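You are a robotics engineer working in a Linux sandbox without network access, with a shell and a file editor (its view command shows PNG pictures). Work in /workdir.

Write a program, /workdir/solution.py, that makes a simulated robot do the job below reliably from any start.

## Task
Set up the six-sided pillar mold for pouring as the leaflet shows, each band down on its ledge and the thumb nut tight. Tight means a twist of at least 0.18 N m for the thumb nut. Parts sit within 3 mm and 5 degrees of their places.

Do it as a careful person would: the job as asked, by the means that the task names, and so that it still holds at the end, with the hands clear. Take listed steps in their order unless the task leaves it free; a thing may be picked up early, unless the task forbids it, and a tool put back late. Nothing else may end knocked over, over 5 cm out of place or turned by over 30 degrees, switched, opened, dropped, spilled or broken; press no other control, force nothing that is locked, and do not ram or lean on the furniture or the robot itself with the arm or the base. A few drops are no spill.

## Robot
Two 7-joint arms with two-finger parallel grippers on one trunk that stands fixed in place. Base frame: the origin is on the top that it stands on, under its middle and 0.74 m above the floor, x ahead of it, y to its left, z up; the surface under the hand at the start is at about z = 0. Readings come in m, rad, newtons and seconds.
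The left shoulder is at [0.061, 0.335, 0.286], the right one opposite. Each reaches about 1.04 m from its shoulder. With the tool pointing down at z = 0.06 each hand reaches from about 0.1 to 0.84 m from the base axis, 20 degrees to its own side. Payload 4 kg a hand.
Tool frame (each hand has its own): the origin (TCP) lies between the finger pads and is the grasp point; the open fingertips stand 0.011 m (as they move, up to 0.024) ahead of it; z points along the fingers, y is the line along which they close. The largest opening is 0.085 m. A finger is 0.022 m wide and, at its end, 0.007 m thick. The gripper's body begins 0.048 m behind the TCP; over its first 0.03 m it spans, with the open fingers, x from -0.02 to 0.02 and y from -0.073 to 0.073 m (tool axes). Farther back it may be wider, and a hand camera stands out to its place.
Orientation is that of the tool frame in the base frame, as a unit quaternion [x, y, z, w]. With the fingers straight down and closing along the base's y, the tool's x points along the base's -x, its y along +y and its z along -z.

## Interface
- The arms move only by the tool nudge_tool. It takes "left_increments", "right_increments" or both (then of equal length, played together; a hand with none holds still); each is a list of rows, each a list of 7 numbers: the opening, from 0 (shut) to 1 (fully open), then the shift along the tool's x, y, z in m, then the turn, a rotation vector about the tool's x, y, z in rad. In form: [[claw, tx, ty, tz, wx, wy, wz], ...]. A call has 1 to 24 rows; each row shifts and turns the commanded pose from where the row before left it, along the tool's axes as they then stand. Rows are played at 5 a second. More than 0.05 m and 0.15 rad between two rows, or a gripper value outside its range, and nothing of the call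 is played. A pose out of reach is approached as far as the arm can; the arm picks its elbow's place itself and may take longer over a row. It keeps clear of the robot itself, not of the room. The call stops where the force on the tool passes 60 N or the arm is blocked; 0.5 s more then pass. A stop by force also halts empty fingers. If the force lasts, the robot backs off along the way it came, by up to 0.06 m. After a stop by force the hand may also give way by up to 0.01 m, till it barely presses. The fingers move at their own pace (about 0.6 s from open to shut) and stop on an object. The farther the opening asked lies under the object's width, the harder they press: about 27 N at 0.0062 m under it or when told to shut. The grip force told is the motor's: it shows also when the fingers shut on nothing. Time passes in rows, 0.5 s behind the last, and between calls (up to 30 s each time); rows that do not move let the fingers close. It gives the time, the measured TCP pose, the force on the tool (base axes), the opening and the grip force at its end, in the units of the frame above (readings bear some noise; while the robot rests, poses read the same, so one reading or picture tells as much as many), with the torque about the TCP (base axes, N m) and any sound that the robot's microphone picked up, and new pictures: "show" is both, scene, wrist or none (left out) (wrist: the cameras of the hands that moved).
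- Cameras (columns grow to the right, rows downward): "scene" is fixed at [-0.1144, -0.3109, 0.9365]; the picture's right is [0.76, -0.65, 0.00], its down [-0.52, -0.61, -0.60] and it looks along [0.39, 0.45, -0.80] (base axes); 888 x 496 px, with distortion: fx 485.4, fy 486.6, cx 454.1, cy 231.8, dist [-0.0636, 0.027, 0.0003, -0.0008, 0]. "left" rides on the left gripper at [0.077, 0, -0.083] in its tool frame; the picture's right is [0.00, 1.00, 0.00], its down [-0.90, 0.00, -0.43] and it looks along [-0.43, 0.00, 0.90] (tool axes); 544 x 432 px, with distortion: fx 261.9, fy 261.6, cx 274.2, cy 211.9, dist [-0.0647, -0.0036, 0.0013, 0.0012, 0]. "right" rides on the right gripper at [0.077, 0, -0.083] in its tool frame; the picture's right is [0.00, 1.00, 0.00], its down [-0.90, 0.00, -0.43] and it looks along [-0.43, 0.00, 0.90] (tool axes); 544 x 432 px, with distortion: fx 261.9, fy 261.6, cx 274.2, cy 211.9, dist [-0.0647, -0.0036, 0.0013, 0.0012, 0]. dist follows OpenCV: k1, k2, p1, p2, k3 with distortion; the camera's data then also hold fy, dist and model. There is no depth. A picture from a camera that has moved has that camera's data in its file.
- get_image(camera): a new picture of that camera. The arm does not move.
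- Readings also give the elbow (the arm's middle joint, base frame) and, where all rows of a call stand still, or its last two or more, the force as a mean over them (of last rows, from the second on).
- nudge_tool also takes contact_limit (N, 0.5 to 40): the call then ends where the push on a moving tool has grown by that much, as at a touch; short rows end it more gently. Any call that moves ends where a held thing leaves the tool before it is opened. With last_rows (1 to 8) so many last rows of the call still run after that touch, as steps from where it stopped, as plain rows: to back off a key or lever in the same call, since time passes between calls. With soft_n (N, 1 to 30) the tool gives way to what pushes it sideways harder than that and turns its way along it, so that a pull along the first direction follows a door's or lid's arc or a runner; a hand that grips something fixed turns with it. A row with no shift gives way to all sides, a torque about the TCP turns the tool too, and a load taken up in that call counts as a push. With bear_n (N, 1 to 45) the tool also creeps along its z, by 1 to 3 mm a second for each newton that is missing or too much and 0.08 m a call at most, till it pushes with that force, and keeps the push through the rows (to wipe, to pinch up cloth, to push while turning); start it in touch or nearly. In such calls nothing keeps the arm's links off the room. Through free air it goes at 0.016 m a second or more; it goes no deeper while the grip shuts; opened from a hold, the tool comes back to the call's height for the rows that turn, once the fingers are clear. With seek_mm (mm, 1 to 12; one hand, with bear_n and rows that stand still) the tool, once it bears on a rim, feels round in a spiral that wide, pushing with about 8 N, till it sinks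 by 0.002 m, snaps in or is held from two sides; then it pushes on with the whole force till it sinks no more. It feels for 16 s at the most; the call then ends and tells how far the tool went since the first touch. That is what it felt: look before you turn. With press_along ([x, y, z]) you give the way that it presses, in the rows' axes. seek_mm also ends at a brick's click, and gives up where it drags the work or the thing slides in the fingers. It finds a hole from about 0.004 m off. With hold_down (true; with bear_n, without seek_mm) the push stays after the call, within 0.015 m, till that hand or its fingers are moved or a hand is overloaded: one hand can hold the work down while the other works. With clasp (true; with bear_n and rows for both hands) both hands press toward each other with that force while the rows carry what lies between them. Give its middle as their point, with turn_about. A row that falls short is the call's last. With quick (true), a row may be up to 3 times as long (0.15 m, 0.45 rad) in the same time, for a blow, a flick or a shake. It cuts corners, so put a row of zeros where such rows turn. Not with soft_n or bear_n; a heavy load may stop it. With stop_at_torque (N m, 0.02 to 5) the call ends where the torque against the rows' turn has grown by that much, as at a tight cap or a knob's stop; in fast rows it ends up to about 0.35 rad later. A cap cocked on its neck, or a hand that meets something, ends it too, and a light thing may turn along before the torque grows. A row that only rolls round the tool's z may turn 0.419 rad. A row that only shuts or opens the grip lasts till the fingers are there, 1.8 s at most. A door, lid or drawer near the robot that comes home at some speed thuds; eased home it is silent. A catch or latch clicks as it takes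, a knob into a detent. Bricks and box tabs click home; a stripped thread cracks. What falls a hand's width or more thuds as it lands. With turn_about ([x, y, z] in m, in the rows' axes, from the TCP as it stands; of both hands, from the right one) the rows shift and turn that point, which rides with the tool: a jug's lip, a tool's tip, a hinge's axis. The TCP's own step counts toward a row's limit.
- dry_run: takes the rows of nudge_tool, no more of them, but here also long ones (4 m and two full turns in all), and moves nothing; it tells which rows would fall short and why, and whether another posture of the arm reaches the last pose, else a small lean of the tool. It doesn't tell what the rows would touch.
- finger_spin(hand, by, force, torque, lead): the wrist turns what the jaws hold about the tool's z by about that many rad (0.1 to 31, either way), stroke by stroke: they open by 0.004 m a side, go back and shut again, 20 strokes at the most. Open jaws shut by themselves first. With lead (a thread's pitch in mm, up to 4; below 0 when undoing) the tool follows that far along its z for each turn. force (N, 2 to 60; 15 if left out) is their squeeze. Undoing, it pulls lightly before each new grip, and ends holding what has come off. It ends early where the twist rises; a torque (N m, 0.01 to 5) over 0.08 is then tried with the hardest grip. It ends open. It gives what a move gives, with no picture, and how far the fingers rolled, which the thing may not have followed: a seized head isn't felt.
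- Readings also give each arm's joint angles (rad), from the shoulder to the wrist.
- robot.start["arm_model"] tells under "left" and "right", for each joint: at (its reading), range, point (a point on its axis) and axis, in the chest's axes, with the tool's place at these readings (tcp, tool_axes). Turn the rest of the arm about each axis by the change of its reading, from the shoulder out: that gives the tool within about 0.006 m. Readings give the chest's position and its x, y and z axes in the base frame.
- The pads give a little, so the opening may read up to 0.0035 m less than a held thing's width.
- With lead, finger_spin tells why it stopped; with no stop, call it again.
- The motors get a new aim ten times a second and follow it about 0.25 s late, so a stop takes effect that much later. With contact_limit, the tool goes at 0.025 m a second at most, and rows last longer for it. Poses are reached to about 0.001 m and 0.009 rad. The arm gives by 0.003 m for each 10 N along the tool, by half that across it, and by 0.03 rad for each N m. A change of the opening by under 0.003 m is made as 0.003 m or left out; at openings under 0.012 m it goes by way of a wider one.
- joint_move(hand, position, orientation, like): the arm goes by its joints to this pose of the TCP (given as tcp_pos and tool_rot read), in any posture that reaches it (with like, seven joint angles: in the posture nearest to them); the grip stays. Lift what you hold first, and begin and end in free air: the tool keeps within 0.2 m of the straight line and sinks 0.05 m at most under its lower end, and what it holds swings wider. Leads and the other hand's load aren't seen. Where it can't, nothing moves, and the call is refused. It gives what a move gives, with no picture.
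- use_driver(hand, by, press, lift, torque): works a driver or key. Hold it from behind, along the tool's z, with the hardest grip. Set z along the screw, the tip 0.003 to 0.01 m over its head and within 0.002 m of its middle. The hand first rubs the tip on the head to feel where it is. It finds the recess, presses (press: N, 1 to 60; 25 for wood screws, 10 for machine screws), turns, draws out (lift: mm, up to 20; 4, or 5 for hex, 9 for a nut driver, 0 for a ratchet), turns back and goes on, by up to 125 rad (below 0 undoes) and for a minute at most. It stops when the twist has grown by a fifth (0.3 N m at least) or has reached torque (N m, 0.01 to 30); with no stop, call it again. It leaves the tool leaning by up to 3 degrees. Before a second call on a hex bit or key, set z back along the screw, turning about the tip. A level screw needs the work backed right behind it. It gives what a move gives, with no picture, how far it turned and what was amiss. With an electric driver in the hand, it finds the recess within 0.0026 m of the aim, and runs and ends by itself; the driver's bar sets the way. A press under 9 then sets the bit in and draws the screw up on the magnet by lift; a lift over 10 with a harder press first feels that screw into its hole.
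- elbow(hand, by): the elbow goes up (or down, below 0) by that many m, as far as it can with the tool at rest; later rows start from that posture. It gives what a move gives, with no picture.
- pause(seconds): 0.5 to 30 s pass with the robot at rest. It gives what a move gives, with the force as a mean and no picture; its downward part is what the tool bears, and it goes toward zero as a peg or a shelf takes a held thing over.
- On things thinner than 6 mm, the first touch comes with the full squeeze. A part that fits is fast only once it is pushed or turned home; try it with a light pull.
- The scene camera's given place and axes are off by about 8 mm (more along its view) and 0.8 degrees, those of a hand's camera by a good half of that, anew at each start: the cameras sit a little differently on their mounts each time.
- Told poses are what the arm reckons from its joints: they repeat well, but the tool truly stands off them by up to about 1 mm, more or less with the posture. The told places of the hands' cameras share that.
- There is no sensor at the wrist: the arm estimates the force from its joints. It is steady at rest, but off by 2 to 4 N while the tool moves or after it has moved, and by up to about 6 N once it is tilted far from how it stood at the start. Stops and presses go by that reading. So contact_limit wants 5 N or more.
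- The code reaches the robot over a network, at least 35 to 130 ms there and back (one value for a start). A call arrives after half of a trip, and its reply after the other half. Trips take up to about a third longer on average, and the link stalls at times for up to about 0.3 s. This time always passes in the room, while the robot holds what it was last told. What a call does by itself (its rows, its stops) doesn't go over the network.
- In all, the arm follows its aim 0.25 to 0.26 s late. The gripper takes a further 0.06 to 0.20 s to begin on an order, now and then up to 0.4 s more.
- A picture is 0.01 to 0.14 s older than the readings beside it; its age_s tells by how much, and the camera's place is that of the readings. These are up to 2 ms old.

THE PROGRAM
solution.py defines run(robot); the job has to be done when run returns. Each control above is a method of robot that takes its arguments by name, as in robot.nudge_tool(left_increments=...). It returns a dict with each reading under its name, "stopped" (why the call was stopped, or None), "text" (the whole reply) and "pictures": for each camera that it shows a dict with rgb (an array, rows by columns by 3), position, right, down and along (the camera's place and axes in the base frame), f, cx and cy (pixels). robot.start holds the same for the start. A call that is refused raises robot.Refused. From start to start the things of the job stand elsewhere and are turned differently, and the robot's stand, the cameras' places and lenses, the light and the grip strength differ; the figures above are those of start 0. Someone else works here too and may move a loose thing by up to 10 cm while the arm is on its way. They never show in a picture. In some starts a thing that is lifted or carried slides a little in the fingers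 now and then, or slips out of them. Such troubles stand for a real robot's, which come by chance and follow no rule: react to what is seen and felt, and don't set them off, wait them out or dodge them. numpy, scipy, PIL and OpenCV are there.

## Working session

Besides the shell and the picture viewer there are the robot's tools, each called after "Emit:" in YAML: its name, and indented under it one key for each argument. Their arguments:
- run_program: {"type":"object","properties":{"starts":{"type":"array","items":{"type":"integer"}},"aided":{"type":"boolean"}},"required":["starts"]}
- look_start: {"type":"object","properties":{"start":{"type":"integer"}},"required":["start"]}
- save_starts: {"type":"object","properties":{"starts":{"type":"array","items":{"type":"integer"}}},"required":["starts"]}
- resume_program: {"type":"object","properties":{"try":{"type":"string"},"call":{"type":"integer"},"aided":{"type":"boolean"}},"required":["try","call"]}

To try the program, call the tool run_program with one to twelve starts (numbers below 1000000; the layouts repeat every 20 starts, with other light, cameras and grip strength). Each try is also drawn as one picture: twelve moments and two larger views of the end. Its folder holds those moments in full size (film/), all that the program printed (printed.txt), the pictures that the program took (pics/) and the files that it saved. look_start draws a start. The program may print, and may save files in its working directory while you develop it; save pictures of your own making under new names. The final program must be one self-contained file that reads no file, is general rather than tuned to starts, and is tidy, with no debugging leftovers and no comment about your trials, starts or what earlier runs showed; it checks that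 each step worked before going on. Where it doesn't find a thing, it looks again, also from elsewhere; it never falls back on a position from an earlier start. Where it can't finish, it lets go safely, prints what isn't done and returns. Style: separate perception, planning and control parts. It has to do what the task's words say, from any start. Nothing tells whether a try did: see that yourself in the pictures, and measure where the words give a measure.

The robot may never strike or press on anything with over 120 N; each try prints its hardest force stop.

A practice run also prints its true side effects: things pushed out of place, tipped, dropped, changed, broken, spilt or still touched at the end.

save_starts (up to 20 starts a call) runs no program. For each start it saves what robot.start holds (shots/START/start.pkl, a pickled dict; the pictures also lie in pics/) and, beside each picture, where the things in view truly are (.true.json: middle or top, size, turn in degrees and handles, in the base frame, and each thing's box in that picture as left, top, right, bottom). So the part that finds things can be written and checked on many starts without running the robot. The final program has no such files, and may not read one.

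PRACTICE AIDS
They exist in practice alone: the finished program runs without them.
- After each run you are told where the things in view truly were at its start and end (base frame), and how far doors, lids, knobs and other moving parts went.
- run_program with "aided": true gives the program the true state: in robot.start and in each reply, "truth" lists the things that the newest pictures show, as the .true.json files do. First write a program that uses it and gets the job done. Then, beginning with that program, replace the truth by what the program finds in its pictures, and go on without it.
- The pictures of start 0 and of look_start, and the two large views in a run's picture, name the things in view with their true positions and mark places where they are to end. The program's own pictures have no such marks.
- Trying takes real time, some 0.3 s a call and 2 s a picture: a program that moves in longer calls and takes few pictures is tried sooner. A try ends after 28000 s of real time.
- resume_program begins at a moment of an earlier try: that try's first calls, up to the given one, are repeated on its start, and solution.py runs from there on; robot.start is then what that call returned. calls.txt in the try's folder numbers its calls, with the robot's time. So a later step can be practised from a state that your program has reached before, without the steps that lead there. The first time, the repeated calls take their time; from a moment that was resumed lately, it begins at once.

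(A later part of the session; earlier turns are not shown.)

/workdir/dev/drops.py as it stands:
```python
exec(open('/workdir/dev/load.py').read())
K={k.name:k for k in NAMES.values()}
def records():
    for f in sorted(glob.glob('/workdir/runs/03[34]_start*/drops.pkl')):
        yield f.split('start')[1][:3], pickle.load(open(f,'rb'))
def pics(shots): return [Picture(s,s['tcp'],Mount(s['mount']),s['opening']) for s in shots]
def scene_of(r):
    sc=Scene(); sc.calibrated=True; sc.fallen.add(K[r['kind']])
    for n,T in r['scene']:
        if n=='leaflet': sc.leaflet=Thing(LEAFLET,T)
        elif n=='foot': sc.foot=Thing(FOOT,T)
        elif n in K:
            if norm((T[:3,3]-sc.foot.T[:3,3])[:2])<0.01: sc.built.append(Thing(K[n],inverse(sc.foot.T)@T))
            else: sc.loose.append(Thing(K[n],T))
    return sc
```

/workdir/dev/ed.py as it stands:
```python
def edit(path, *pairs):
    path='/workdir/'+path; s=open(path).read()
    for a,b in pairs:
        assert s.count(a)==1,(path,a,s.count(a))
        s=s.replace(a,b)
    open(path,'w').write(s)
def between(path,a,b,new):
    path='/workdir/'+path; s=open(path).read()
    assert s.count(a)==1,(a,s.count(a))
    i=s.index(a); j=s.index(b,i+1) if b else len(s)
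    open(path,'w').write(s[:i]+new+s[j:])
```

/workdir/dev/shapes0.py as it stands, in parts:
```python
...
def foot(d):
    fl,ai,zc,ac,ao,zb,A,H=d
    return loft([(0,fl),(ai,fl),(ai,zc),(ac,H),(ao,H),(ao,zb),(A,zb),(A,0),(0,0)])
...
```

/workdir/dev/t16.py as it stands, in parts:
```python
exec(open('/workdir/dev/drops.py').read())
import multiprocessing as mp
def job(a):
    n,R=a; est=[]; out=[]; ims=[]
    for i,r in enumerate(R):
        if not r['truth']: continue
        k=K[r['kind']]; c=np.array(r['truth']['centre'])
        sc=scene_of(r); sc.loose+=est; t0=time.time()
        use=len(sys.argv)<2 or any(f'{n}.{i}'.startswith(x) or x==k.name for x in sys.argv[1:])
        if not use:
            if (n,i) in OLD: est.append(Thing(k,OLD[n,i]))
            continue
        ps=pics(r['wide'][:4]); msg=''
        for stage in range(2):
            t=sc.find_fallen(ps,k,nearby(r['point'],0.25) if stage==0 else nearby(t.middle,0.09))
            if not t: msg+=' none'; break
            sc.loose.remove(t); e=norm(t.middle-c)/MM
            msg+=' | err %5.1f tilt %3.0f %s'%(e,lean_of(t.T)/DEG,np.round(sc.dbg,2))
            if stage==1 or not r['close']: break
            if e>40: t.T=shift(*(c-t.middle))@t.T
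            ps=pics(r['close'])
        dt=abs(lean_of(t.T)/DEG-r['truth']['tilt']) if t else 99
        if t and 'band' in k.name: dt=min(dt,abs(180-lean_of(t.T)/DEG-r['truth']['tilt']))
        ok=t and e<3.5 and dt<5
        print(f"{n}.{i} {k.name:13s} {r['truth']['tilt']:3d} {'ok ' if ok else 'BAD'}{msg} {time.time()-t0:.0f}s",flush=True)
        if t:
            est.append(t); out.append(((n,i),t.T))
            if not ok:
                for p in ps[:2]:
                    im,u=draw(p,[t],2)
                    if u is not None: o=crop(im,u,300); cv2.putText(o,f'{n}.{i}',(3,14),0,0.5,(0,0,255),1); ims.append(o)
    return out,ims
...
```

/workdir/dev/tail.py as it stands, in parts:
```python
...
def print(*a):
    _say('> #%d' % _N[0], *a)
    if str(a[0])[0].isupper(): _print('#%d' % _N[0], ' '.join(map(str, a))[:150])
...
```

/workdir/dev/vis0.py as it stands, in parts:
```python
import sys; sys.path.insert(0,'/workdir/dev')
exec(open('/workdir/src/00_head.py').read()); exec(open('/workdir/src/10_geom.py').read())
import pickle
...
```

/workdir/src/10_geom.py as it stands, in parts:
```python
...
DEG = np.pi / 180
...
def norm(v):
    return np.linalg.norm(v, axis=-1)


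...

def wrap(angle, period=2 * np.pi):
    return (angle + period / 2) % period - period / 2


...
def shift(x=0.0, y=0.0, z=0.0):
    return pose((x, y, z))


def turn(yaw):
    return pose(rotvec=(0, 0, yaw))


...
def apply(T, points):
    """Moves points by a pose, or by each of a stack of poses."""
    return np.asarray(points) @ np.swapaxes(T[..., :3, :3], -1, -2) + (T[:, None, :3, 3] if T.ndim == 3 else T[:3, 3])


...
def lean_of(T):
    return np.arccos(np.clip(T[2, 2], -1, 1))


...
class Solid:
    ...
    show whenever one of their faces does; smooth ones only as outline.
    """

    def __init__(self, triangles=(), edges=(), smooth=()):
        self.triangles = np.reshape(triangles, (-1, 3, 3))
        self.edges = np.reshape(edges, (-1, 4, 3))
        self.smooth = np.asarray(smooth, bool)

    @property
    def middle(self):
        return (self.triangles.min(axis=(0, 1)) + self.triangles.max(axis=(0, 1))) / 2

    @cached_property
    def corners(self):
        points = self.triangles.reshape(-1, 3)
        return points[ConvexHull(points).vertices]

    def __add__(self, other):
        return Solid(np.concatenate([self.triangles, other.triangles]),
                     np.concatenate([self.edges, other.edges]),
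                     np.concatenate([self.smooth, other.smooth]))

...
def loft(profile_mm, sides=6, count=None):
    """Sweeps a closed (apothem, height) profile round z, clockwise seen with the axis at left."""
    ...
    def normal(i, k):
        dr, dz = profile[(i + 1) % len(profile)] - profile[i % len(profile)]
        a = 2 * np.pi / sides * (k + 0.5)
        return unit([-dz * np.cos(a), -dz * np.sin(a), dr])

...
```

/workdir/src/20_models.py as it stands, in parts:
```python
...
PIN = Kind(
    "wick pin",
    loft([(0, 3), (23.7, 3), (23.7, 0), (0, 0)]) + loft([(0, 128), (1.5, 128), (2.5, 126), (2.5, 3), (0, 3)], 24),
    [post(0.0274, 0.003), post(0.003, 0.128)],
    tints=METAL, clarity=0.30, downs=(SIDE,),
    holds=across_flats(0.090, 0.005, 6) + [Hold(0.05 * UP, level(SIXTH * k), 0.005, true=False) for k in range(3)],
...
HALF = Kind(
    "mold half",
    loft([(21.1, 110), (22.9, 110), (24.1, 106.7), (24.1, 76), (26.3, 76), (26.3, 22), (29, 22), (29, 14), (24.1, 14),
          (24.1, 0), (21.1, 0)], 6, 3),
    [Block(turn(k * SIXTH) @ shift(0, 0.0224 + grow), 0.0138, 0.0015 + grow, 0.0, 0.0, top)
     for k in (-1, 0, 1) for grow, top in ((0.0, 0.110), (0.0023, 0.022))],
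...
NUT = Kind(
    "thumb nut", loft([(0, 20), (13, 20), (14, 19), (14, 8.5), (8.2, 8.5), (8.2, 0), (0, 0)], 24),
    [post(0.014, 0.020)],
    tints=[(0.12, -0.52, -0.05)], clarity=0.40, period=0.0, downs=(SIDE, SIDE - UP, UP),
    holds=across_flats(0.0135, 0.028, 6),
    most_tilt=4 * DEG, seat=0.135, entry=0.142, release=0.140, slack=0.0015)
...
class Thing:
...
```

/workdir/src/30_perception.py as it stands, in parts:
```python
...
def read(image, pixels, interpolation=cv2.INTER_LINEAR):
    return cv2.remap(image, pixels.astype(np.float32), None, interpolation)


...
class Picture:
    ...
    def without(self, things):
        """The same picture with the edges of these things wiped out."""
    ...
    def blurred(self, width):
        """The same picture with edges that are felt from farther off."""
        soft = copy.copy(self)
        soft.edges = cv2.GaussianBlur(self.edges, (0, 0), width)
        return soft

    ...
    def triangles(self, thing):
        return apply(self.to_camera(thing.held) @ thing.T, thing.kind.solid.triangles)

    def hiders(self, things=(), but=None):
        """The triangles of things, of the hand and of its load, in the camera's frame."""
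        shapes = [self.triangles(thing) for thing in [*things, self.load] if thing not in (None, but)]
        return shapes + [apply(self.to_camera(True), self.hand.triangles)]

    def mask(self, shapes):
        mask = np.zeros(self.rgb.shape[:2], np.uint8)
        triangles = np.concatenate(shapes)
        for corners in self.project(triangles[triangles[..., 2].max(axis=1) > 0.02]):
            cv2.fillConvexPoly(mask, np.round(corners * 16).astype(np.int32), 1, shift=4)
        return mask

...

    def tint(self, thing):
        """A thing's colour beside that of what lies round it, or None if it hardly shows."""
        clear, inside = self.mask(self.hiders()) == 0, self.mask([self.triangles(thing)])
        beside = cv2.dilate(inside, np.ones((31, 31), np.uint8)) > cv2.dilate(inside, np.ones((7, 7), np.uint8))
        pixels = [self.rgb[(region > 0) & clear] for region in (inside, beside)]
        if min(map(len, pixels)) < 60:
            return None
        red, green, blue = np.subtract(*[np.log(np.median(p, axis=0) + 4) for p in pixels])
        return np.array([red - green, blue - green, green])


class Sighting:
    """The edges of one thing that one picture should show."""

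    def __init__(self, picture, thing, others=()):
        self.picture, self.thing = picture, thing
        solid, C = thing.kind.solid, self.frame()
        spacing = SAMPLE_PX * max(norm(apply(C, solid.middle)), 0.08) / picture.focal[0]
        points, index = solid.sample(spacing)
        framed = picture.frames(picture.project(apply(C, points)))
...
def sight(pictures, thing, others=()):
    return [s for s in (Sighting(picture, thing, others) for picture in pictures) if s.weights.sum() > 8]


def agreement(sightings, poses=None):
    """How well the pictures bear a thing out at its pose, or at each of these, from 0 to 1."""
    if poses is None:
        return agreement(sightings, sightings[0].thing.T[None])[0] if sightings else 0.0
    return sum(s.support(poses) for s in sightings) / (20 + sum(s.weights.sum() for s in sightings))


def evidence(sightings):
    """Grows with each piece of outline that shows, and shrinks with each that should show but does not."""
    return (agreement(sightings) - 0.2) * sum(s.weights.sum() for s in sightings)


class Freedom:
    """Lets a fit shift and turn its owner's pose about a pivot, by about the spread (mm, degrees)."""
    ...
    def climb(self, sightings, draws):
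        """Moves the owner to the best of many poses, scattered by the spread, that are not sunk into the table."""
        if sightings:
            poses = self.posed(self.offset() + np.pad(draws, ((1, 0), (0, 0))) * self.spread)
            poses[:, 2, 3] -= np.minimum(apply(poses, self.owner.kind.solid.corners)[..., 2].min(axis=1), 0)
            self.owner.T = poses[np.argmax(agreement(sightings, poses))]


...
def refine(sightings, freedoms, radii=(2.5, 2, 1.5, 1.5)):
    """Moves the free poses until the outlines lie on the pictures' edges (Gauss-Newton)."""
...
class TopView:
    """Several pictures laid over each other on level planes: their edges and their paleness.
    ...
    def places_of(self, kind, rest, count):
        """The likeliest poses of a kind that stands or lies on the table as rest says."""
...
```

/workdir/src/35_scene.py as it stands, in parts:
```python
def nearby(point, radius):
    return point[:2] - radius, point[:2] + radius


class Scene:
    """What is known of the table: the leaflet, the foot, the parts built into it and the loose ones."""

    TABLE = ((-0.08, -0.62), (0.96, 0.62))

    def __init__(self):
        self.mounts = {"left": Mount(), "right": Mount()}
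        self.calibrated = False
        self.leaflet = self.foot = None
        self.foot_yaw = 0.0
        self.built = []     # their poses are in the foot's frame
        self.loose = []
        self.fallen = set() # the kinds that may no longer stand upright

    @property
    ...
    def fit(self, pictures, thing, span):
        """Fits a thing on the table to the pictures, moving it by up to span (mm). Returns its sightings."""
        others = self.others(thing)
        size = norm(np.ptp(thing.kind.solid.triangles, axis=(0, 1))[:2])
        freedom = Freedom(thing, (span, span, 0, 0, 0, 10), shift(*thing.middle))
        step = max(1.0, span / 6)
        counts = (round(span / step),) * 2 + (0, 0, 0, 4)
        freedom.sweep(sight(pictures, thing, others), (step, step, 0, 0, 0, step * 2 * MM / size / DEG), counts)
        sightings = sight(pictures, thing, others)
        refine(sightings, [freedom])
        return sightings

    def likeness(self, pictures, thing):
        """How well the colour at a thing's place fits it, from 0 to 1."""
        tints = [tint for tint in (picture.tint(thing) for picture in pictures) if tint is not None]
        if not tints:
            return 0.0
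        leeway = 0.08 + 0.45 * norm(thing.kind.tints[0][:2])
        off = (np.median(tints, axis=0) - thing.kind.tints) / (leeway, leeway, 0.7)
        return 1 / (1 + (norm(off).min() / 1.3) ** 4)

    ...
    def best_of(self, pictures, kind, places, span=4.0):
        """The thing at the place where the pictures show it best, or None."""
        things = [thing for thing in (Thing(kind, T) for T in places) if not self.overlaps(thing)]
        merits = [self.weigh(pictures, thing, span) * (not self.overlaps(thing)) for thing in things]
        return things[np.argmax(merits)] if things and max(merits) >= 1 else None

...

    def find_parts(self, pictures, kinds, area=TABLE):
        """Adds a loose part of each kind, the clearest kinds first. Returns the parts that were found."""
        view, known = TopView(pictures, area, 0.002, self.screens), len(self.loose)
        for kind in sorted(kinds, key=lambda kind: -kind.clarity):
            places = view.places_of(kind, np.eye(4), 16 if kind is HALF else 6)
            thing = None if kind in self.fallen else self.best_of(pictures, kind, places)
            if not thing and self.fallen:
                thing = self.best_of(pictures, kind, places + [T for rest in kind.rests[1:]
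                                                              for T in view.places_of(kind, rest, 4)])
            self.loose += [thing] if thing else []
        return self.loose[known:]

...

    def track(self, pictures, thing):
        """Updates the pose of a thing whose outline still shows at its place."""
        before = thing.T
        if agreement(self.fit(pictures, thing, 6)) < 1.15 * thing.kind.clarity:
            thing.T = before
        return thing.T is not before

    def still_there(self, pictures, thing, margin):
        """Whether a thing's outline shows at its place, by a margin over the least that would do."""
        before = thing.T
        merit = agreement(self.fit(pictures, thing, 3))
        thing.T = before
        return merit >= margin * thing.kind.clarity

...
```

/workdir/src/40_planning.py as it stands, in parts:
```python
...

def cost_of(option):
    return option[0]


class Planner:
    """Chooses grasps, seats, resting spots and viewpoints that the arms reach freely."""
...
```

View /workdir/dev/o.png

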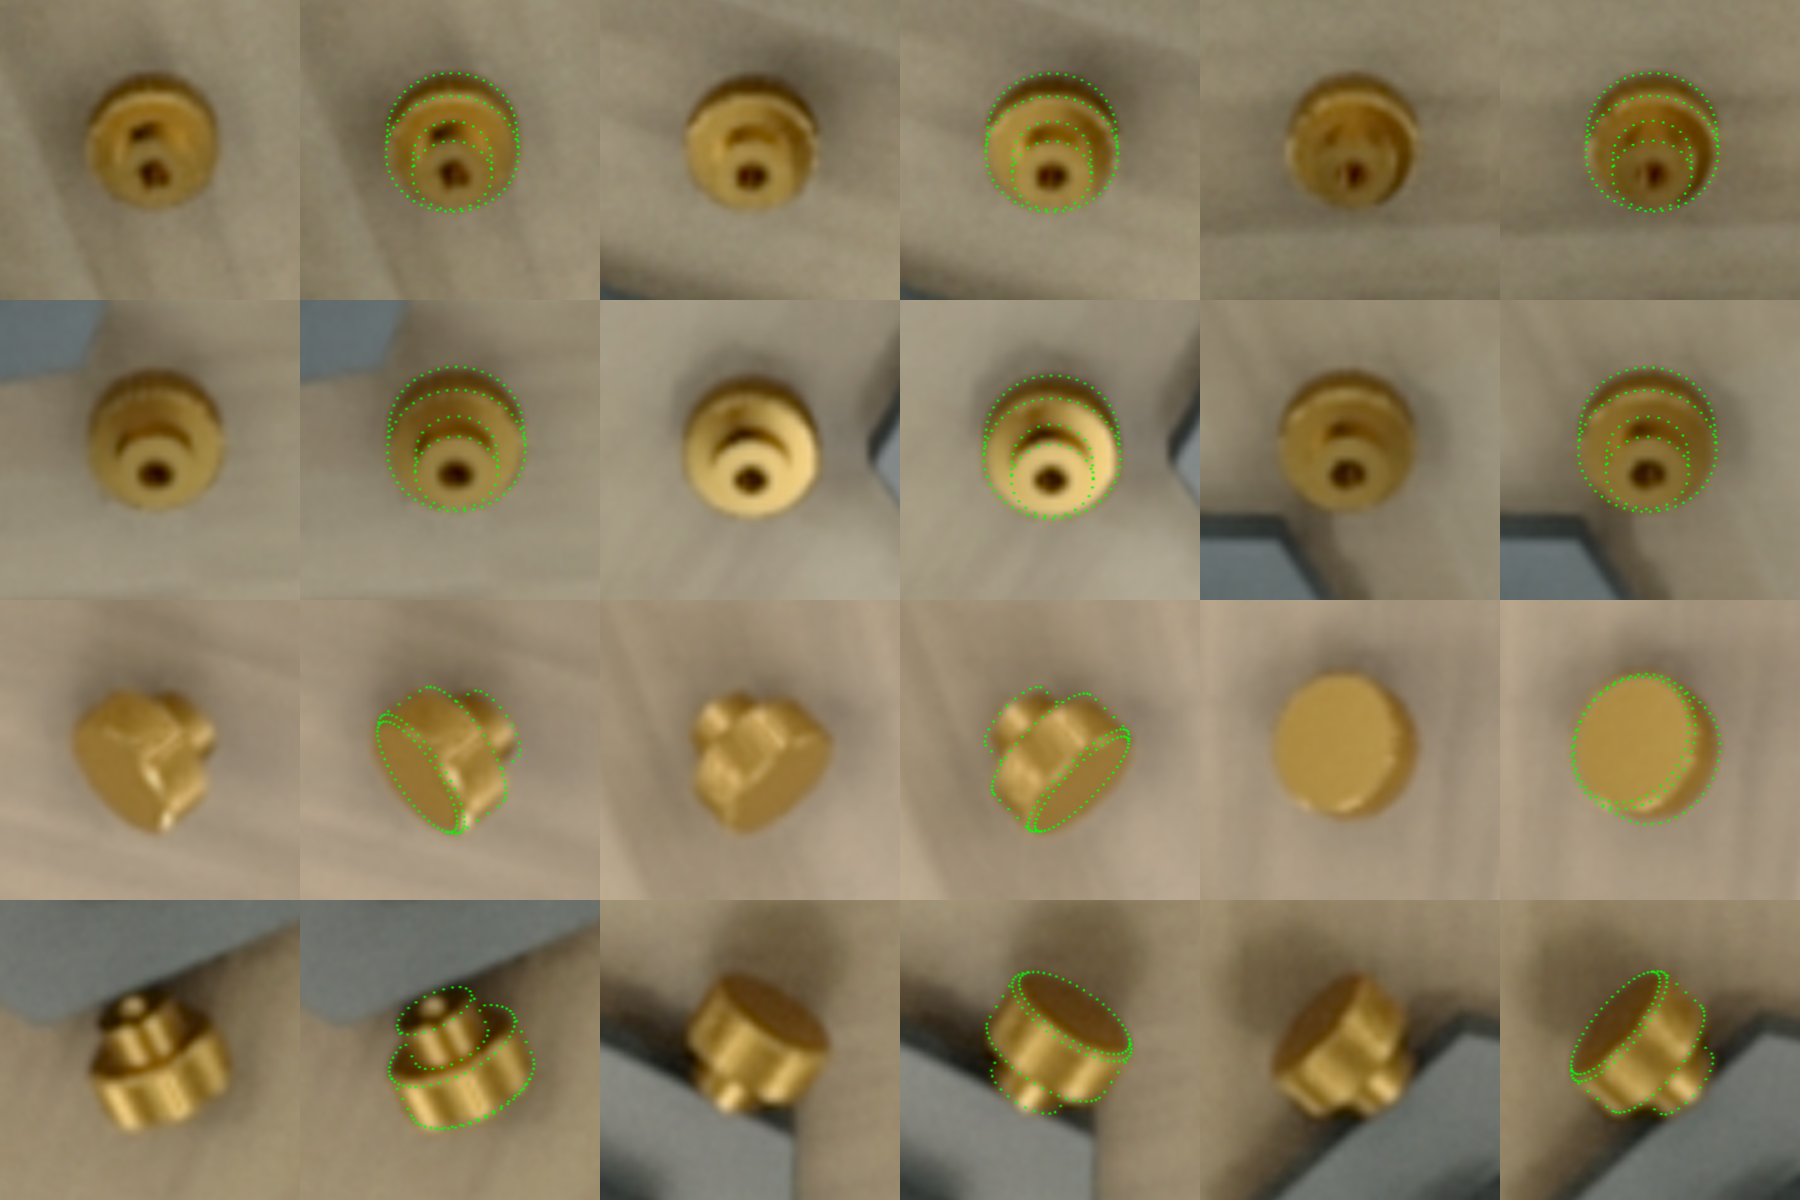

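```bash
cd /workdir; cat > dev/t18.py <<'E'
exec(open('/workdir/dev/drops.py').read())
cases=[]
for n,R in records():
    for i,r in enumerate(R):
        if f'{n}.{i}' not in ('211.4','213.1','210.4','208.2','206.3','209.0'): continue
        k=NUT; c=np.array(r['truth']['centre']); sc=scene_of(r); bare=[p.without(sc.things) for p in pics(r['close'])]
        rest=min(k.rests,key=lambda T:abs(lean_of(T)/DEG-r['truth']['tilt'])); best=None
        for yaw in np.arange(24)*15*DEG:
            t=Thing(k,shift(*c[:2])@turn(yaw)@rest); e=evidence(sc.fit(bare,t,3))
            if not best or e>best[0]: best=e,t
        cases.append((bare,best[1].T))
def score(rb,hb,ch,R=14,hole=2.6):
    top=[(0,20),(R-ch,20),(R,20-ch)] if ch else [(0,20),(R,20)]
    k=replace(NUT,solid=loft(top+[(R,hb),(rb,hb),(rb,0),(hole,0),(hole,12),(0,12)],24)); out=[]
    for bare,T in cases:
        t=Thing(k,T)
        for _ in range(2): refine(sight(bare,t),[Freedom(t,(2,2,2,6,6,6),shift(*t.middle))])
        out.append(agreement(sight(bare,t)))
    return np.round(out,2),round(np.mean(out),3)
for rb in (6,6.5,7,7.5,8.2):
    for hb in (7,8,9): print(rb,hb,*score(rb,hb,1))
for ch in (0,0.5,1,1.5): print('ch',ch,*score(7,8,ch))
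for R in (13.5,14,14.3): print('R',R,*score(7,8,1,R))
for h in (2,2.6,3.2): print('hole',h,*score(7,8,1,14,h))
E
OMP_NUM_THREADS=1 python dev/t18.py; cat dev/t12.py
```

```text
6 7 [0.77 0.59 0.85 0.69 0.61 0.42] 0.653
6 8 [0.77 0.6  0.85 0.68 0.64 0.43] 0.662
6 9 [0.78 0.61 0.86 0.68 0.65 0.4 ] 0.661
6.5 7 [0.77 0.58 0.85 0.65 0.61 0.42] 0.647
6.5 8 [0.77 0.59 0.85 0.67 0.64 0.43] 0.658
6.5 9 [0.78 0.61 0.86 0.68 0.65 0.39] 0.659
7 7 [0.77 0.58 0.85 0.65 0.62 0.42] 0.646
7 8 [0.77 0.6  0.85 0.67 0.64 0.42] 0.659
7 9 [0.78 0.62 0.86 0.68 0.65 0.38] 0.661
7.5 7 [0.77 0.6  0.85 0.66 0.62 0.41] 0.651
7.5 8 [0.77 0.61 0.85 0.68 0.65 0.42] 0.664
7.5 9 [0.78 0.62 0.86 0.69 0.66 0.37] 0.664
8.2 7 [0.77 0.61 0.85 0.67 0.63 0.41] 0.655
8.2 8 [0.77 0.62 0.85 0.69 0.65 0.4 ] 0.664
8.2 9 [0.78 0.62 0.86 0.7  0.66 0.37] 0.663
ch 0 [0.74 0.59 0.81 0.66 0.65 0.41] 0.642
ch 0.5 [0.78 0.59 0.86 0.67 0.65 0.45] 0.665
ch 1 [0.77 0.6  0.85 0.67 0.64 0.42] 0.659
ch 1.5 [0.76 0.6  0.84 0.67 0.64 0.38] 0.647
R 13.5 [0.75 0.6  0.84 0.66 0.65 0.41] 0.652
R 14 [0.77 0.6  0.85 0.67 0.64 0.42] 0.659
R 14.3 [0.77 0.59 0.85 0.67 0.64 0.42] 0.657
hole 2 [0.77 0.58 0.85 0.66 0.64 0.42] 0.656
hole 2.6 [0.77 0.6  0.85 0.67 0.64 0.42] 0.659
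hole 3.2 [0.77 0.6  0.85 0.67 0.64 0.42] 0.66
# replay of track_load on saved runs, against the truth
exec(open('/workdir/dev/load.py').read())
K={k.name:k for k in NAMES.values()}
res={}
for f in sorted(sum([glob.glob(f'/workdir/runs/{r}*/shots.pkl') for r in sys.argv[1:]],[])):
    S=[s for s in pickle.load(open(f,'rb')) if 'scene' in s]; load=None
    for i,s in enumerate(S):
        held=[(n,T) for n,T,h in s['scene'] if h]
        if not s['loaded'] or not held: continue
        n,T=held[0]; k=K[n]
        if 'take' in s['tag']:
            c=[X for m,X,h in S[i-2]['scene'] if m==n and not h]
            if not c: load=None; continue
            W=min(c,key=lambda X:norm(X[:2,3]-(s['tcp']@T)[:2,3]))
            T0=inverse(s['tcp'])@raised(W,0.0295); T0[1,3]=T[1,3]
            if gap(T0,T)[0]>0.04 : load=None; continue
            load=Thing(k,T0,k.holds[0])
        if load is None: continue
        p=Picture(s,s['tcp'],Mount(s['mount']),s['opening'],load)
        t0=time.time(); ok=Scene().track_load(p,load)
        ts=[t for t in s['truth'] if NAMES.get(t['name']) is k]
        if not ts: continue
        c=apply(s['tcp'],load.middle); t=min(ts,key=lambda t:norm(np.array(t['centre'])-c))
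        e=(c-t['centre'])@s['tcp'][:3,:3]/MM; tl=min(t['tilt'],180-t['tilt'])
        res.setdefault(n,[]).append([*e,lean_of(s['tcp']@load.T)/DEG-tl,agreement(sight([p],load)),time.time()-t0])
        if norm(e)>3 or not ok: print(f[14:26],s['call'],n,ok,np.round(res[n][-1],2))
for n,r in res.items(): print(n,len(r),'mean',np.mean(r,0).round(2),'sd',np.std(r,0).round(2),'min agr',np.min(r,0)[4].round(2))
```

```bash
cd /workdir; python - <<'E'
exec(open('dev/ed.py').read())
edit('src/20_models.py',
('''    "thumb nut", loft([(0, 20), (13, 20), (14, 19), (14, 8.5), (8.2, 8.5), (8.2, 0), (0, 0)], 24),''',
 '''    "thumb nut", loft([(0, 20), (13.3, 20), (14, 19.3), (14, 8), (7, 8), (7, 0), (2.6, 0), (2.6, 12), (0, 12)], 24),'''))
edit('src/10_geom.py',
('''    @cached_property
    def corners(self):''','''    @property
    def size(self):
        return norm(np.ptp(self.triangles, axis=(0, 1)))

    @cached_property
    def corners(self):'''))
between('src/35_scene.py','    def find_parts(','    def track(self','''    def find_standing(self, pictures, kinds):
        """Adds a loose part of each kind that stands upright on the table, the clearest kinds first."""
        view = TopView(pictures, self.TABLE, 0.002, self.screens)
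        for kind in sorted(kinds, key=lambda kind: -kind.clarity):
            thing = self.best_of(pictures, kind, view.places_of(kind, np.eye(4), 16 if kind is HALF else 6))
            self.loose += [thing] if thing else []

    def lean(self, pictures, thing):
        """Fits a part that may lean on something in any way. Returns its sightings."""
        others, random = self.others(thing), np.random.default_rng(0)
        for width, scale in ((3.0, 1.0), (3.0, 0.8), (2.0, 0.6), (1.2, 0.3), (0.6, 0.15)):
            sightings = sight([picture.blurred(width) for picture in pictures], thing, others)
            for pivot in [*apply(thing.T, random.choice(thing.kind.solid.corners, 2)), thing.middle]:
                freedom = Freedom(thing, scale * np.array([4, 4, 4, 9, 9, 6]), shift(*pivot))
                freedom.climb(sightings, random.normal(size=(250, 6)) * random.uniform(0.1, 1, (250, 6)))
        sightings = sight(pictures, thing, others)
        refine(sightings, [Freedom(thing, (2, 2, 2, 3, 3, 3), shift(*thing.middle))])
        return sightings

    def places_of_fallen(self, pictures, kind, area):
        """Where a fallen part may have come to rest: on the table, on the foot, or on the mold's axis."""
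        view = TopView(pictures, area, max(0.002, kind.solid.size / 45), self.screens)
        places = [T for rest in kind.rests for T in view.places_of(kind, rest, 3)]
        if np.all((area[0] < self.foot.middle[:2]) & (self.foot.middle[:2] < area[1])):
            places += [T for height in (0.013, 0.028) for T in view.places_of(kind, shift(z=height), 2)]
            places += [self.foot.T @ shift(z=height) for height in np.arange(0.017, kind.entry + 0.003, 0.0125)]
        return places

    def find_fallen(self, pictures, kind, area, clarity):
        """What may be a part of this kind that stands, lies or leans in any way, the likeliest first."""
        pictures = [picture.without(self.things) for picture in pictures]

        def rated(T, leaning=False):
            thing = Thing(kind, T)
            sightings = self.lean(pictures, thing) if leaning else self.fit(pictures, thing, 4)
            likeness = self.likeness(pictures, thing)
            return -evidence(sightings) * likeness / (1 + 0.15 * leaning), thing, agreement(sightings) * likeness

        options = sorted(map(rated, self.places_of_fallen(pictures, kind, area)), key=cost_of)
        options += [rated(shift(*thing.middle) @ turn(np.pi) @ shift(*-thing.middle) @ thing.T)
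                    for _, thing, _ in options[:2]]
        options += [rated(thing.T, leaning=True) for _, thing, _ in sorted(options, key=cost_of)[:6]]
        found = []
        self.dbg = [(round(-a), round(c, 2)) for a, _, c in sorted(options, key=cost_of)[:2]]
        for _, thing, merit in sorted(options, key=cost_of):
            if merit > clarity and all(norm(thing.middle - other.middle) > 0.05 for other in found):
                found.append(thing)
        return found

    def drop_strays(self, pictures, area):
        """Takes the loose parts in an area that no longer show at their places off the list."""
        self.loose = [thing for thing in self.loose
                      if not within(thing.middle, area) or self.still_there(pictures, thing, 1.0)]

''')
edit('src/35_scene.py',
('''class Scene:''','''def within(point, area):
    return np.all((area[0] < point[:2]) & (point[:2] < area[1]))


class Scene:'''),
('np.all((area[0] < self.foot.middle[:2]) & (self.foot.middle[:2] < area[1]))','within(self.foot.middle, area)'),
('''        self.fallen = set() # the kinds that may no longer stand upright
''',''))
edit('src/40_planning.py',('''def cost_of(option):
    return option[0]


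''',''))
edit('src/10_geom.py',('''def wrap(angle''','''def cost_of(option):
    return option[0]


def wrap(angle'''))
edit('dev/drops.py',('; sc.fallen.add(K[r[\'kind\']])',''))
edit('dev/t16.py',("t=sc.find_fallen(ps,k,nearby(r['point'],0.25) if stage==0 else nearby(t.middle,0.09))","F=sc.find_fallen(ps,k,nearby(r['point'],0.25) if stage==0 else nearby(t.middle,0.09),k.clarity if stage==0 else max(k.clarity,0.33)); t=F[0] if F else None"),
("if not t: msg+=' none'; break","if not t: msg+=' none %s'%sc.dbg; break"),
("sc.loose.remove(t); e=","e="),("np.round(sc.dbg,2))","(len(F),[(int(a),float(b)) for a,b in sc.dbg]))"))
E
python - <<'E'
# add the odd cases of run 025 to the drop records
exec(open('/workdir/dev/load.py').read())
import os
for n,lo,hi,name in (('201',0,0,'wick pin'),('202',0,0,'mold half')):
    S=pickle.load(open(f'/workdir/runs/025_start{n}/shots.pkl','rb'))
    for s in S:
        if 'search' in s['tag'] or 'mold' in s['tag'] and 230<s['call']<245 : print(n,s['call'],s['tag'][-40:],s['tcp'][:3,3],[(t['centre'],t['tilt']) for t in s['truth'] if t['name']==name])
E
```

```text
201 82 search look_at look_from look [0.288 0.014 0.28 ] [([0.178, 0.007, 0.02], 106)]
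201 84 search look_at look_from look [0.199 0.084 0.28 ] [([0.178, 0.007, 0.02], 106)]
201 86 search look_at look_from look [0.268 0.098 0.28 ] [([0.178, 0.007, 0.02], 106)]
201 88 search look_at look_from look [0.298 0.061 0.28 ] [([0.178, 0.007, 0.02], 106)]
202 111 search look_at look_from look [0.371 0.216 0.28 ] [([0.262, 0.11, 0.055], 0), ([0.334, 0.446, 0.055], 0)]
202 113 search look_at look_from look [0.271 0.247 0.28 ] [([0.262, 0.11, 0.055], 0), ([0.334, 0.446, 0.055], 0)]
202 115 search look_at look_from look [0.324 0.246 0.28 ] [([0.262, 0.11, 0.055], 0), ([0.334, 0.446, 0.055], 0)]
202 117 search look_at look_from look [0.324 0.247 0.28 ] [([0.262, 0.11, 0.055], 0), ([0.334, 0.446, 0.055], 0)]
202 236 look_at_mold look_at look_from look [0.39  0.049 0.189] [([0.362, 0.014, 0.075], 21), ([0.334, 0.446, 0.055], 0)]
202 238 look_at_mold look_at look_from look [0.418 0.023 0.19 ] [([0.362, 0.014, 0.075], 21), ([0.334, 0.446, 0.055], 0)]
202 240 look_at_mold look_at look_from look [0.417 0.023 0.191] [([0.362, 0.014, 0.075], 21), ([0.334, 0.446, 0.055], 0)]
202 242 look_at_mold look_at look_from look [0.39  0.049 0.19 ] [([0.362, 0.014, 0.075], 21), ([0.334, 0.446, 0.055], 0)]
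```

```bash
cd /workdir; python - <<'E'
exec(open('/workdir/dev/load.py').read())
import os
for n,calls,name,point in (('201',(82,84,86,88),'wick pin',(0.25,0.06,0.2)),('202',(236,238),'mold half',(0.376,0.02,0.2))):
    S=[s for s in pickle.load(open(f'/workdir/runs/025_start{n}/shots.pkl','rb')) if s['call'] in calls]
    t=[t for t in S[0]['truth'] if t['name']==name][0]
    r=dict(kind=name,point=np.array(point),truth=t,wide=S,close=S,scene=[(a,T) for a,T,h in S[0]['scene']])
    print([(a,T[:3,3]) for a,T in r['scene']])
    os.makedirs(f'/workdir/dev/x_start{n}',exist_ok=True); pickle.dump([r],open(f'/workdir/dev/x_start{n}/drops.pkl','wb'))
E
sed -i "s#sorted(glob.glob('/workdir/runs/03\[34\]_start\*/drops.pkl'))#sorted(glob.glob('/workdir/runs/03[34]_start*/drops.pkl')+glob.glob('/workdir/dev/x_start*/drops.pkl'))#" dev/drops.py
export OMP_NUM_THREADS=1; timeout 575 python dev/t16.py > dev/d1.txt 2>&1; sort dev/d1.txt | grep -v "band.* ok" | cut -c1-190
```

```text
[('leaflet', array([ 0.568,  0.052, -0.   ])), ('foot', array([0.242, 0.049, 0.   ])), ('wide band', array([ 0.117, -0.217,  0.   ])), ('narrow band', array([ 0.107, -0.053, -0.   ])), ('thumb nut', array([ 0.33 , -0.268, -0.   ])), ('seal', array([ 0.051,  0.129, -0.   ])), ('centering cap', array([ 0.4  , -0.132,  0.   ])), ('mold half', array([0.261, 0.205, 0.   ])), ('mold half', array([0.324, 0.106, 0.   ]))]
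[('leaflet', array([ 0.616,  0.152, -0.   ])), ('foot', array([0.393, 0.025, 0.   ])), ('wick pin', array([0.394, 0.025, 0.014])), ('seal', array([0.394, 0.024, 0.017])), ('wide band', array([ 0.245, -0.013, -0.   ])), ('narrow band', array([ 0.109, -0.028, -0.   ])), ('thumb nut', array([0.149, 0.103, 0.   ])), ('centering cap', array([ 0.475, -0.167, -0.   ])), ('mold half', array([0.348, 0.442, 0.   ]))]
201.0 wick pin      106 BAD none [(28, np.float64(0.28)), (28, np.float64(0.28))] 5s
202.0 mold half      21 BAD none [(-1, np.float64(0.02)), (-1, np.float64(0.02))] 13s
204.0 mold half      93 ok  | err   1.4 tilt  93 (3, [(301, 0.61), (262, 0.61)]) | err   0.4 tilt  93 (1, [(343, 0.62), (299, 0.62)]) 24s
204.1 mold half      93 ok  | err   1.2 tilt  92 (1, [(118, 0.37), (55, 0.27)]) | err   0.4 tilt  92 (1, [(199, 0.47), (72, 0.3)]) 24s
204.5 centering cap 180 ok  | err   0.5 tilt 180 (2, [(289, 0.53), (288, 0.53)]) | err   0.6 tilt 180 (1, [(297, 0.54), (292, 0.54)]) 15s
204.6 seal            0 ok  | err   0.9 tilt   0 (1, [(256, 0.82), (255, 0.82)]) | err   0.8 tilt   0 (1, [(253, 0.81), (253, 0.81)]) 12s
205.0 mold half      93 ok  | err   1.2 tilt  93 (2, [(259, 0.52), (225, 0.52)]) | err   0.8 tilt  93 (1, [(338, 0.59), (295, 0.59)]) 24s
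205.1 centering cap   0 ok  | err   1.2 tilt   0 (1, [(227, 0.57), (227, 0.57)]) | err   1.0 tilt   0 (1, [(205, 0.57), (205, 0.57)]) 14s
205.3 mold half      93 ok  | err   1.1 tilt  93 (1, [(195, 0.47), (172, 0.47)]) | err   0.5 tilt  93 (1, [(274, 0.53), (239, 0.53)]) 25s
205.4 seal           98 ok  | err   0.7 tilt  98 (1, [(63, 0.46), (57, 0.43)]) | err   0.6 tilt  98 (1, [(123, 0.56), (103, 0.55)]) 12s
205.6 thumb nut     180 BAD none [(36, np.float64(0.29)), (35, np.float64(0.33))] 7s
206.0 mold half      93 ok  | err   1.0 tilt  93 (3, [(102, 0.36), (93, 0.37)]) | err   0.3 tilt  93 (1, [(263, 0.54), (232, 0.54)]) 20s
206.1 mold half      93 ok  | err   0.9 tilt  93 (1, [(291, 0.57), (256, 0.57)]) | err   0.4 tilt  93 (1, [(344, 0.6), (299, 0.6)]) 25s
206.3 thumb nut       0 ok  | err   0.3 tilt   0 (1, [(127, 0.78), (125, 0.78)]) | err   0.3 tilt   0 (1, [(125, 0.78), (125, 0.78)]) 10s
207.1 mold half      90 ok  | err   2.2 tilt  89 (1, [(88, 0.36), (20, 0.23)]) | err   1.2 tilt  89 (1, [(181, 0.44), (41, 0.25)]) 23s
207.3 mold half      93 ok  | err   0.6 tilt  93 (1, [(290, 0.55), (255, 0.55)]) | err   0.3 tilt  93 (1, [(331, 0.6), (310, 0.63)]) 23s
207.4 thumb nut       0 BAD none [(73, np.float64(0.36)), (72, np.float64(0.35))] 7s
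208.0 centering cap 180 ok  | err   1.1 tilt 180 (1, [(366, 0.61), (365, 0.61)]) | err   0.8 tilt 180 (1, [(386, 0.64), (386, 0.64)]) 14s
208.1 wick pin      100 ok  | err   1.2 tilt  99 (1, [(123, 0.59), (94, 0.46)]) | err   0.4 tilt 100 (1, [(168, 0.61), (149, 0.61)]) 9s
208.2 thumb nut     180 ok  | err   0.5 tilt 180 (1, [(66, 0.48), (65, 0.48)]) | err   0.3 tilt 180 (1, [(57, 0.41), (55, 0.4)]) 10s
208.4 mold half       0 ok  | err   1.2 tilt   0 (3, [(160, 0.4), (146, 0.41)]) | err   1.5 tilt   0 (1, [(152, 0.39), (147, 0.42)]) 25s
208.5 seal           98 ok  | err   0.5 tilt  98 (1, [(158, 0.65), (138, 0.65)]) | err   0.8 tilt  98 (1, [(162, 0.65), (139, 0.64)]) 13s
208.7 mold half      93 ok  | err   1.1 tilt  93 (3, [(332, 0.67), (300, 0.69)]) | err   0.3 tilt  93 (1, [(423, 0.7), (377, 0.72)]) 24s
209.0 thumb nut       0 ok  | err   1.0 tilt   0 (1, [(141, 0.86), (140, 0.86)]) | err   1.0 tilt   0 (1, [(142, 0.85), (142, 0.85)]) 10s
209.1 seal          180 ok  | err   0.5 tilt   0 (1, [(174, 0.65), (171, 0.64)]) | err   0.3 tilt 180 (1, [(189, 0.8), (189, 0.8)]) 12s
209.2 wick pin      100 ok  | err   1.2 tilt 100 (1, [(118, 0.51), (105, 0.51)]) | err   1.7 tilt 100 (1, [(161, 0.56), (147, 0.58)]) 9s
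209.5 centering cap 159 ok  | err   0.7 tilt 158 (1, [(135, 0.37), (60, 0.31)]) | err   0.6 tilt 159 (1, [(155, 0.37), (149, 0.35)]) 16s
210.0 centering cap   0 BAD none [(0, np.float64(0.01)), (0, np.float64(0.0))] 8s
210.3 mold half      93 ok  | err   0.9 tilt  93 (2, [(293, 0.61), (256, 0.62)]) | err   0.9 tilt  93 (1, [(308, 0.55), (272, 0.56)]) 24s
210.4 thumb nut     180 ok  | err   0.7 tilt 180 (1, [(81, 0.55), (79, 0.54)]) | err   1.1 tilt 180 (1, [(96, 0.64), (95, 0.63)]) 11s
211.1 centering cap 180 ok  | err   0.6 tilt 180 (1, [(320, 0.56), (318, 0.56)]) | err   0.6 tilt 180 (1, [(342, 0.59), (340, 0.59)]) 14s
211.2 mold half      93 ok  | err   1.2 tilt  93 (1, [(257, 0.57), (214, 0.5)]) | err   1.1 tilt  93 (1, [(273, 0.55), (208, 0.47)]) 26s
211.4 thumb nut      48 BAD | err   3.0 tilt   0 (1, [(108, 0.71), (107, 0.7)]) | err   2.9 tilt   0 (1, [(85, 0.59), (82, 0.58)]) 10s
211.5 wick pin      100 ok  | err   0.2 tilt 100 (1, [(146, 0.59), (130, 0.59)]) | err   0.3 tilt 100 (1, [(171, 0.64), (153, 0.65)]) 8s
211.6 mold half      93 ok  | err   0.6 tilt  93 (2, [(249, 0.66), (217, 0.66)]) | err   0.6 tilt  93 (1, [(350, 0.62), (311, 0.63)]) 23s
212.0 wick pin      100 ok  | err   0.7 tilt 100 (1, [(127, 0.55), (116, 0.57)]) | err   0.7 tilt 100 (1, [(177, 0.61), (158, 0.61)]) 8s
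212.1 mold half      93 ok  | err   2.3 tilt  93 (2, [(332, 0.6), (294, 0.61)]) | err   1.5 tilt  93 (1, [(339, 0.59), (298, 0.6)]) 24s
212.2 mold half      93 ok  | err   1.2 tilt  93 (1, [(219, 0.5), (194, 0.51)]) | err   0.8 tilt  93 (1, [(252, 0.48), (220, 0.48)]) 23s
212.3 thumb nut       0 ok  | err   0.2 tilt   0 (1, [(135, 0.82), (135, 0.82)]) | err   0.3 tilt   0 (1, [(133, 0.81), (131, 0.81)]) 10s
212.4 centering cap   0 ok  | err   0.9 tilt   0 (1, [(223, 0.58), (223, 0.58)]) | err   0.6 tilt   0 (1, [(253, 0.63), (253, 0.63)]) 14s
212.6 seal          100 ok  | err   0.2 tilt   0 (1, [(94, 0.41), (93, 0.41)]) | err   0.8 tilt  99 (1, [(105, 0.53), (78, 0.43)]) 12s
213.0 mold half      93 ok  | err   1.0 tilt  93 (1, [(391, 0.73), (342, 0.73)]) | err   0.2 tilt  93 (1, [(402, 0.68), (353, 0.68)]) 24s
213.1 thumb nut      90 BAD | err   7.6 tilt  36 (1, [(42, 0.44), (40, 0.43)]) none [(34, np.float64(0.33)), (34, np.float64(0.33))] 11s
213.2 mold half      87 ok  | err   0.9 tilt  88 (1, [(91, 0.36), (46, 0.28)]) | err   0.9 tilt  87 (1, [(182, 0.45), (87, 0.32)]) 23s
213.3 wick pin        0 BAD | err   2.1 tilt   0 (2, [(76, 0.32), (75, 0.32)]) none [(51, np.float64(0.28)), (51, np.float64(0.28))] 10s
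```

```bash
cd /workdir; python - <<'E'
exec(open('dev/ed.py').read())
between('src/30_perception.py','    def tint(self','class Sighting','''    def tint(self, thing, others):
        """A thing's colour beside that of the table round it, or None if it hardly shows."""
        def grown(mask, width):
            return cv2.dilate(mask, np.ones((width, width), np.uint8))

        inside = self.mask([self.triangles(thing)])
        table = grown(inside | self.mask(self.hiders(others)), 7) == 0
        beside = table & (grown(inside, 31) > 0)
        if beside.sum() < 300:
            beside = table & (grown(inside, 121) > 0)
        pixels = [self.rgb[inside > self.mask(self.hiders())], self.rgb[beside]]
        if min(map(len, pixels)) < 60:
            return None
        red, green, blue = np.subtract(*[np.log(np.median(p, axis=0) + 4) for p in pixels])
        return np.array([red - green, blue - green, green])


''')
edit('src/35_scene.py',('''        tints = [tint for tint in (picture.tint(thing) for picture in pictures) if tint is not None]
''','''        others = self.others(thing)
        tints = [tint for tint in (picture.tint(thing, others) for picture in pictures) if tint is not None]
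'''))
E
cat > dev/t19.py <<'E'
exec(open('/workdir/dev/drops.py').read())
import multiprocessing as mp
OLD=pickle.load(open('/workdir/dev/est.pkl','rb'))
def job(a):
    n,R=a; est=[]
    for i,r in enumerate(R):
        if (n,i) not in OLD or not r['close']: continue
        k=K[r['kind']]; c=np.array(r['truth']['centre']); sc=scene_of(r); t=Thing(k,OLD[n,i]); sc.loose+=est; est.append(t)
        if norm(t.middle-c)>0.005 or 'band' in k.name: continue
        ps=pics(r['close']); tn=np.median([x for x in (p.tint(t,sc.others(t)) for p in ps) if x is not None],0); lk=sc.likeness(ps,t)
        sc.loose.append(t); fp=[]
        if k in (PIN,HALF) or i%3==0:
            for kk in (PIN,HALF):
                sc.find_fallen(ps,kk,nearby(c,0.09),0); fp.append(float(sc.dbg[0][1]))
        print(k.name,n,i,r['truth']['tilt'],tn,round(lk,2),fp,flush=True)
cv2.setNumThreads(1)
with mp.get_context('fork').Pool(2) as P: P.map(job,list(records()),1)
E
OMP_NUM_THREADS=1 timeout 570 python dev/t19.py | sort
```

```text
centering cap 204 5 180 [-0.042  0.132 -1.099] 0.98 []
centering cap 205 1 0 [-0.059  0.162 -0.669] 1.0 []
centering cap 208 0 180 [-0.034  0.108 -1.035] 0.98 [0.15, 0.15]
centering cap 209 5 159 [-0.048  0.156 -1.17 ] 0.95 []
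centering cap 211 1 180 [-0.016  0.119 -1.047] 0.98 []
centering cap 212 4 0 [-0.055  0.188 -0.702] 1.0 []
mold half 204 0 93 [-0.063  0.141  0.167] 1.0 [0.05, 0.12]
mold half 204 1 93 [-0.063  0.133  0.042] 1.0 [0.13, 0.25]
mold half 205 0 93 [-0.08   0.175  0.13 ] 1.0 [0.0, 0.12]
mold half 205 3 93 [-0.078  0.156  0.217] 1.0 [0.32, 0.11]
mold half 206 0 93 [-0.082  0.179  0.252] 1.0 [0.12, 0.05]
mold half 206 1 93 [-0.082  0.172  0.122] 1.0 [0.11, 0.09]
mold half 207 1 90 [-0.085  0.161 -0.011] 1.0 [0.03, 0.09]
mold half 207 3 93 [-0.108  0.166  0.207] 1.0 [0.13, 0.04]
mold half 208 4 0 [-0.011  0.033 -0.105] 0.98 [-0.0, 0.14]
mold half 208 7 93 [-0.061  0.146  0.12 ] 1.0 [0.12, 0.15]
mold half 210 3 93 [-0.088  0.195  0.148] 1.0 [0.09, 0.12]
mold half 211 2 93 [-0.062  0.124  0.067] 1.0 [0.04, 0.11]
mold half 211 6 93 [-0.081  0.149  0.109] 1.0 [0.49, 0.14]
mold half 212 1 93 [-0.102  0.176  0.331] 0.99 [0.14, 0.11]
mold half 212 2 93 [-0.086  0.185  0.291] 1.0 [0.0, 0.1]
mold half 213 0 93 [-0.072  0.175  0.065] 1.0 [0.16, 0.16]
mold half 213 2 87 [-0.057  0.167 -0.062] 1.0 [0.28, 0.53]
seal 204 6 0 [ 0.631 -0.026 -0.463] 1.0 [0.0, 0.1]
seal 205 4 98 [ 0.725 -0.15  -0.662] 0.99 []
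seal 208 5 98 [ 0.742 -0.168 -0.627] 0.98 []
seal 209 1 180 [ 0.707 -0.077 -0.5  ] 1.0 []
seal 212 6 100 [ 0.817 -0.061 -0.447] 0.97 [0.0, 0.01]
thumb nut 206 3 0 [ 0.133 -0.535 -0.007] 1.0 [0.06, 0.05]
thumb nut 208 2 180 [ 0.2   -0.835 -0.331] 0.67 []
thumb nut 209 0 0 [ 0.117 -0.541  0.091] 1.0 [0.09, 0.11]
thumb nut 210 4 180 [ 0.165 -0.648 -0.405] 0.94 []
thumb nut 211 4 48 [ 0.147 -0.666 -0.189] 0.98 []
thumb nut 212 3 0 [ 0.133 -0.66   0.031] 0.99 [0.06, 0.05]
thumb nut 213 1 90 [ 0.166 -0.632 -0.376] 0.96 []
wick pin 208 1 100 [-0.025  0.045 -0.12 ] 0.96 [0.12, 0.12]
wick pin 209 2 100 [-0.042  0.102  0.   ] 0.99 [0.16, 0.21]
wick pin 211 5 100 [-0.018  0.033 -0.158] 0.98 [0.15, 0.17]
wick pin 212 0 100 [-0.025  0.082 -0.116] 0.94 [0.21, 0.11]
```

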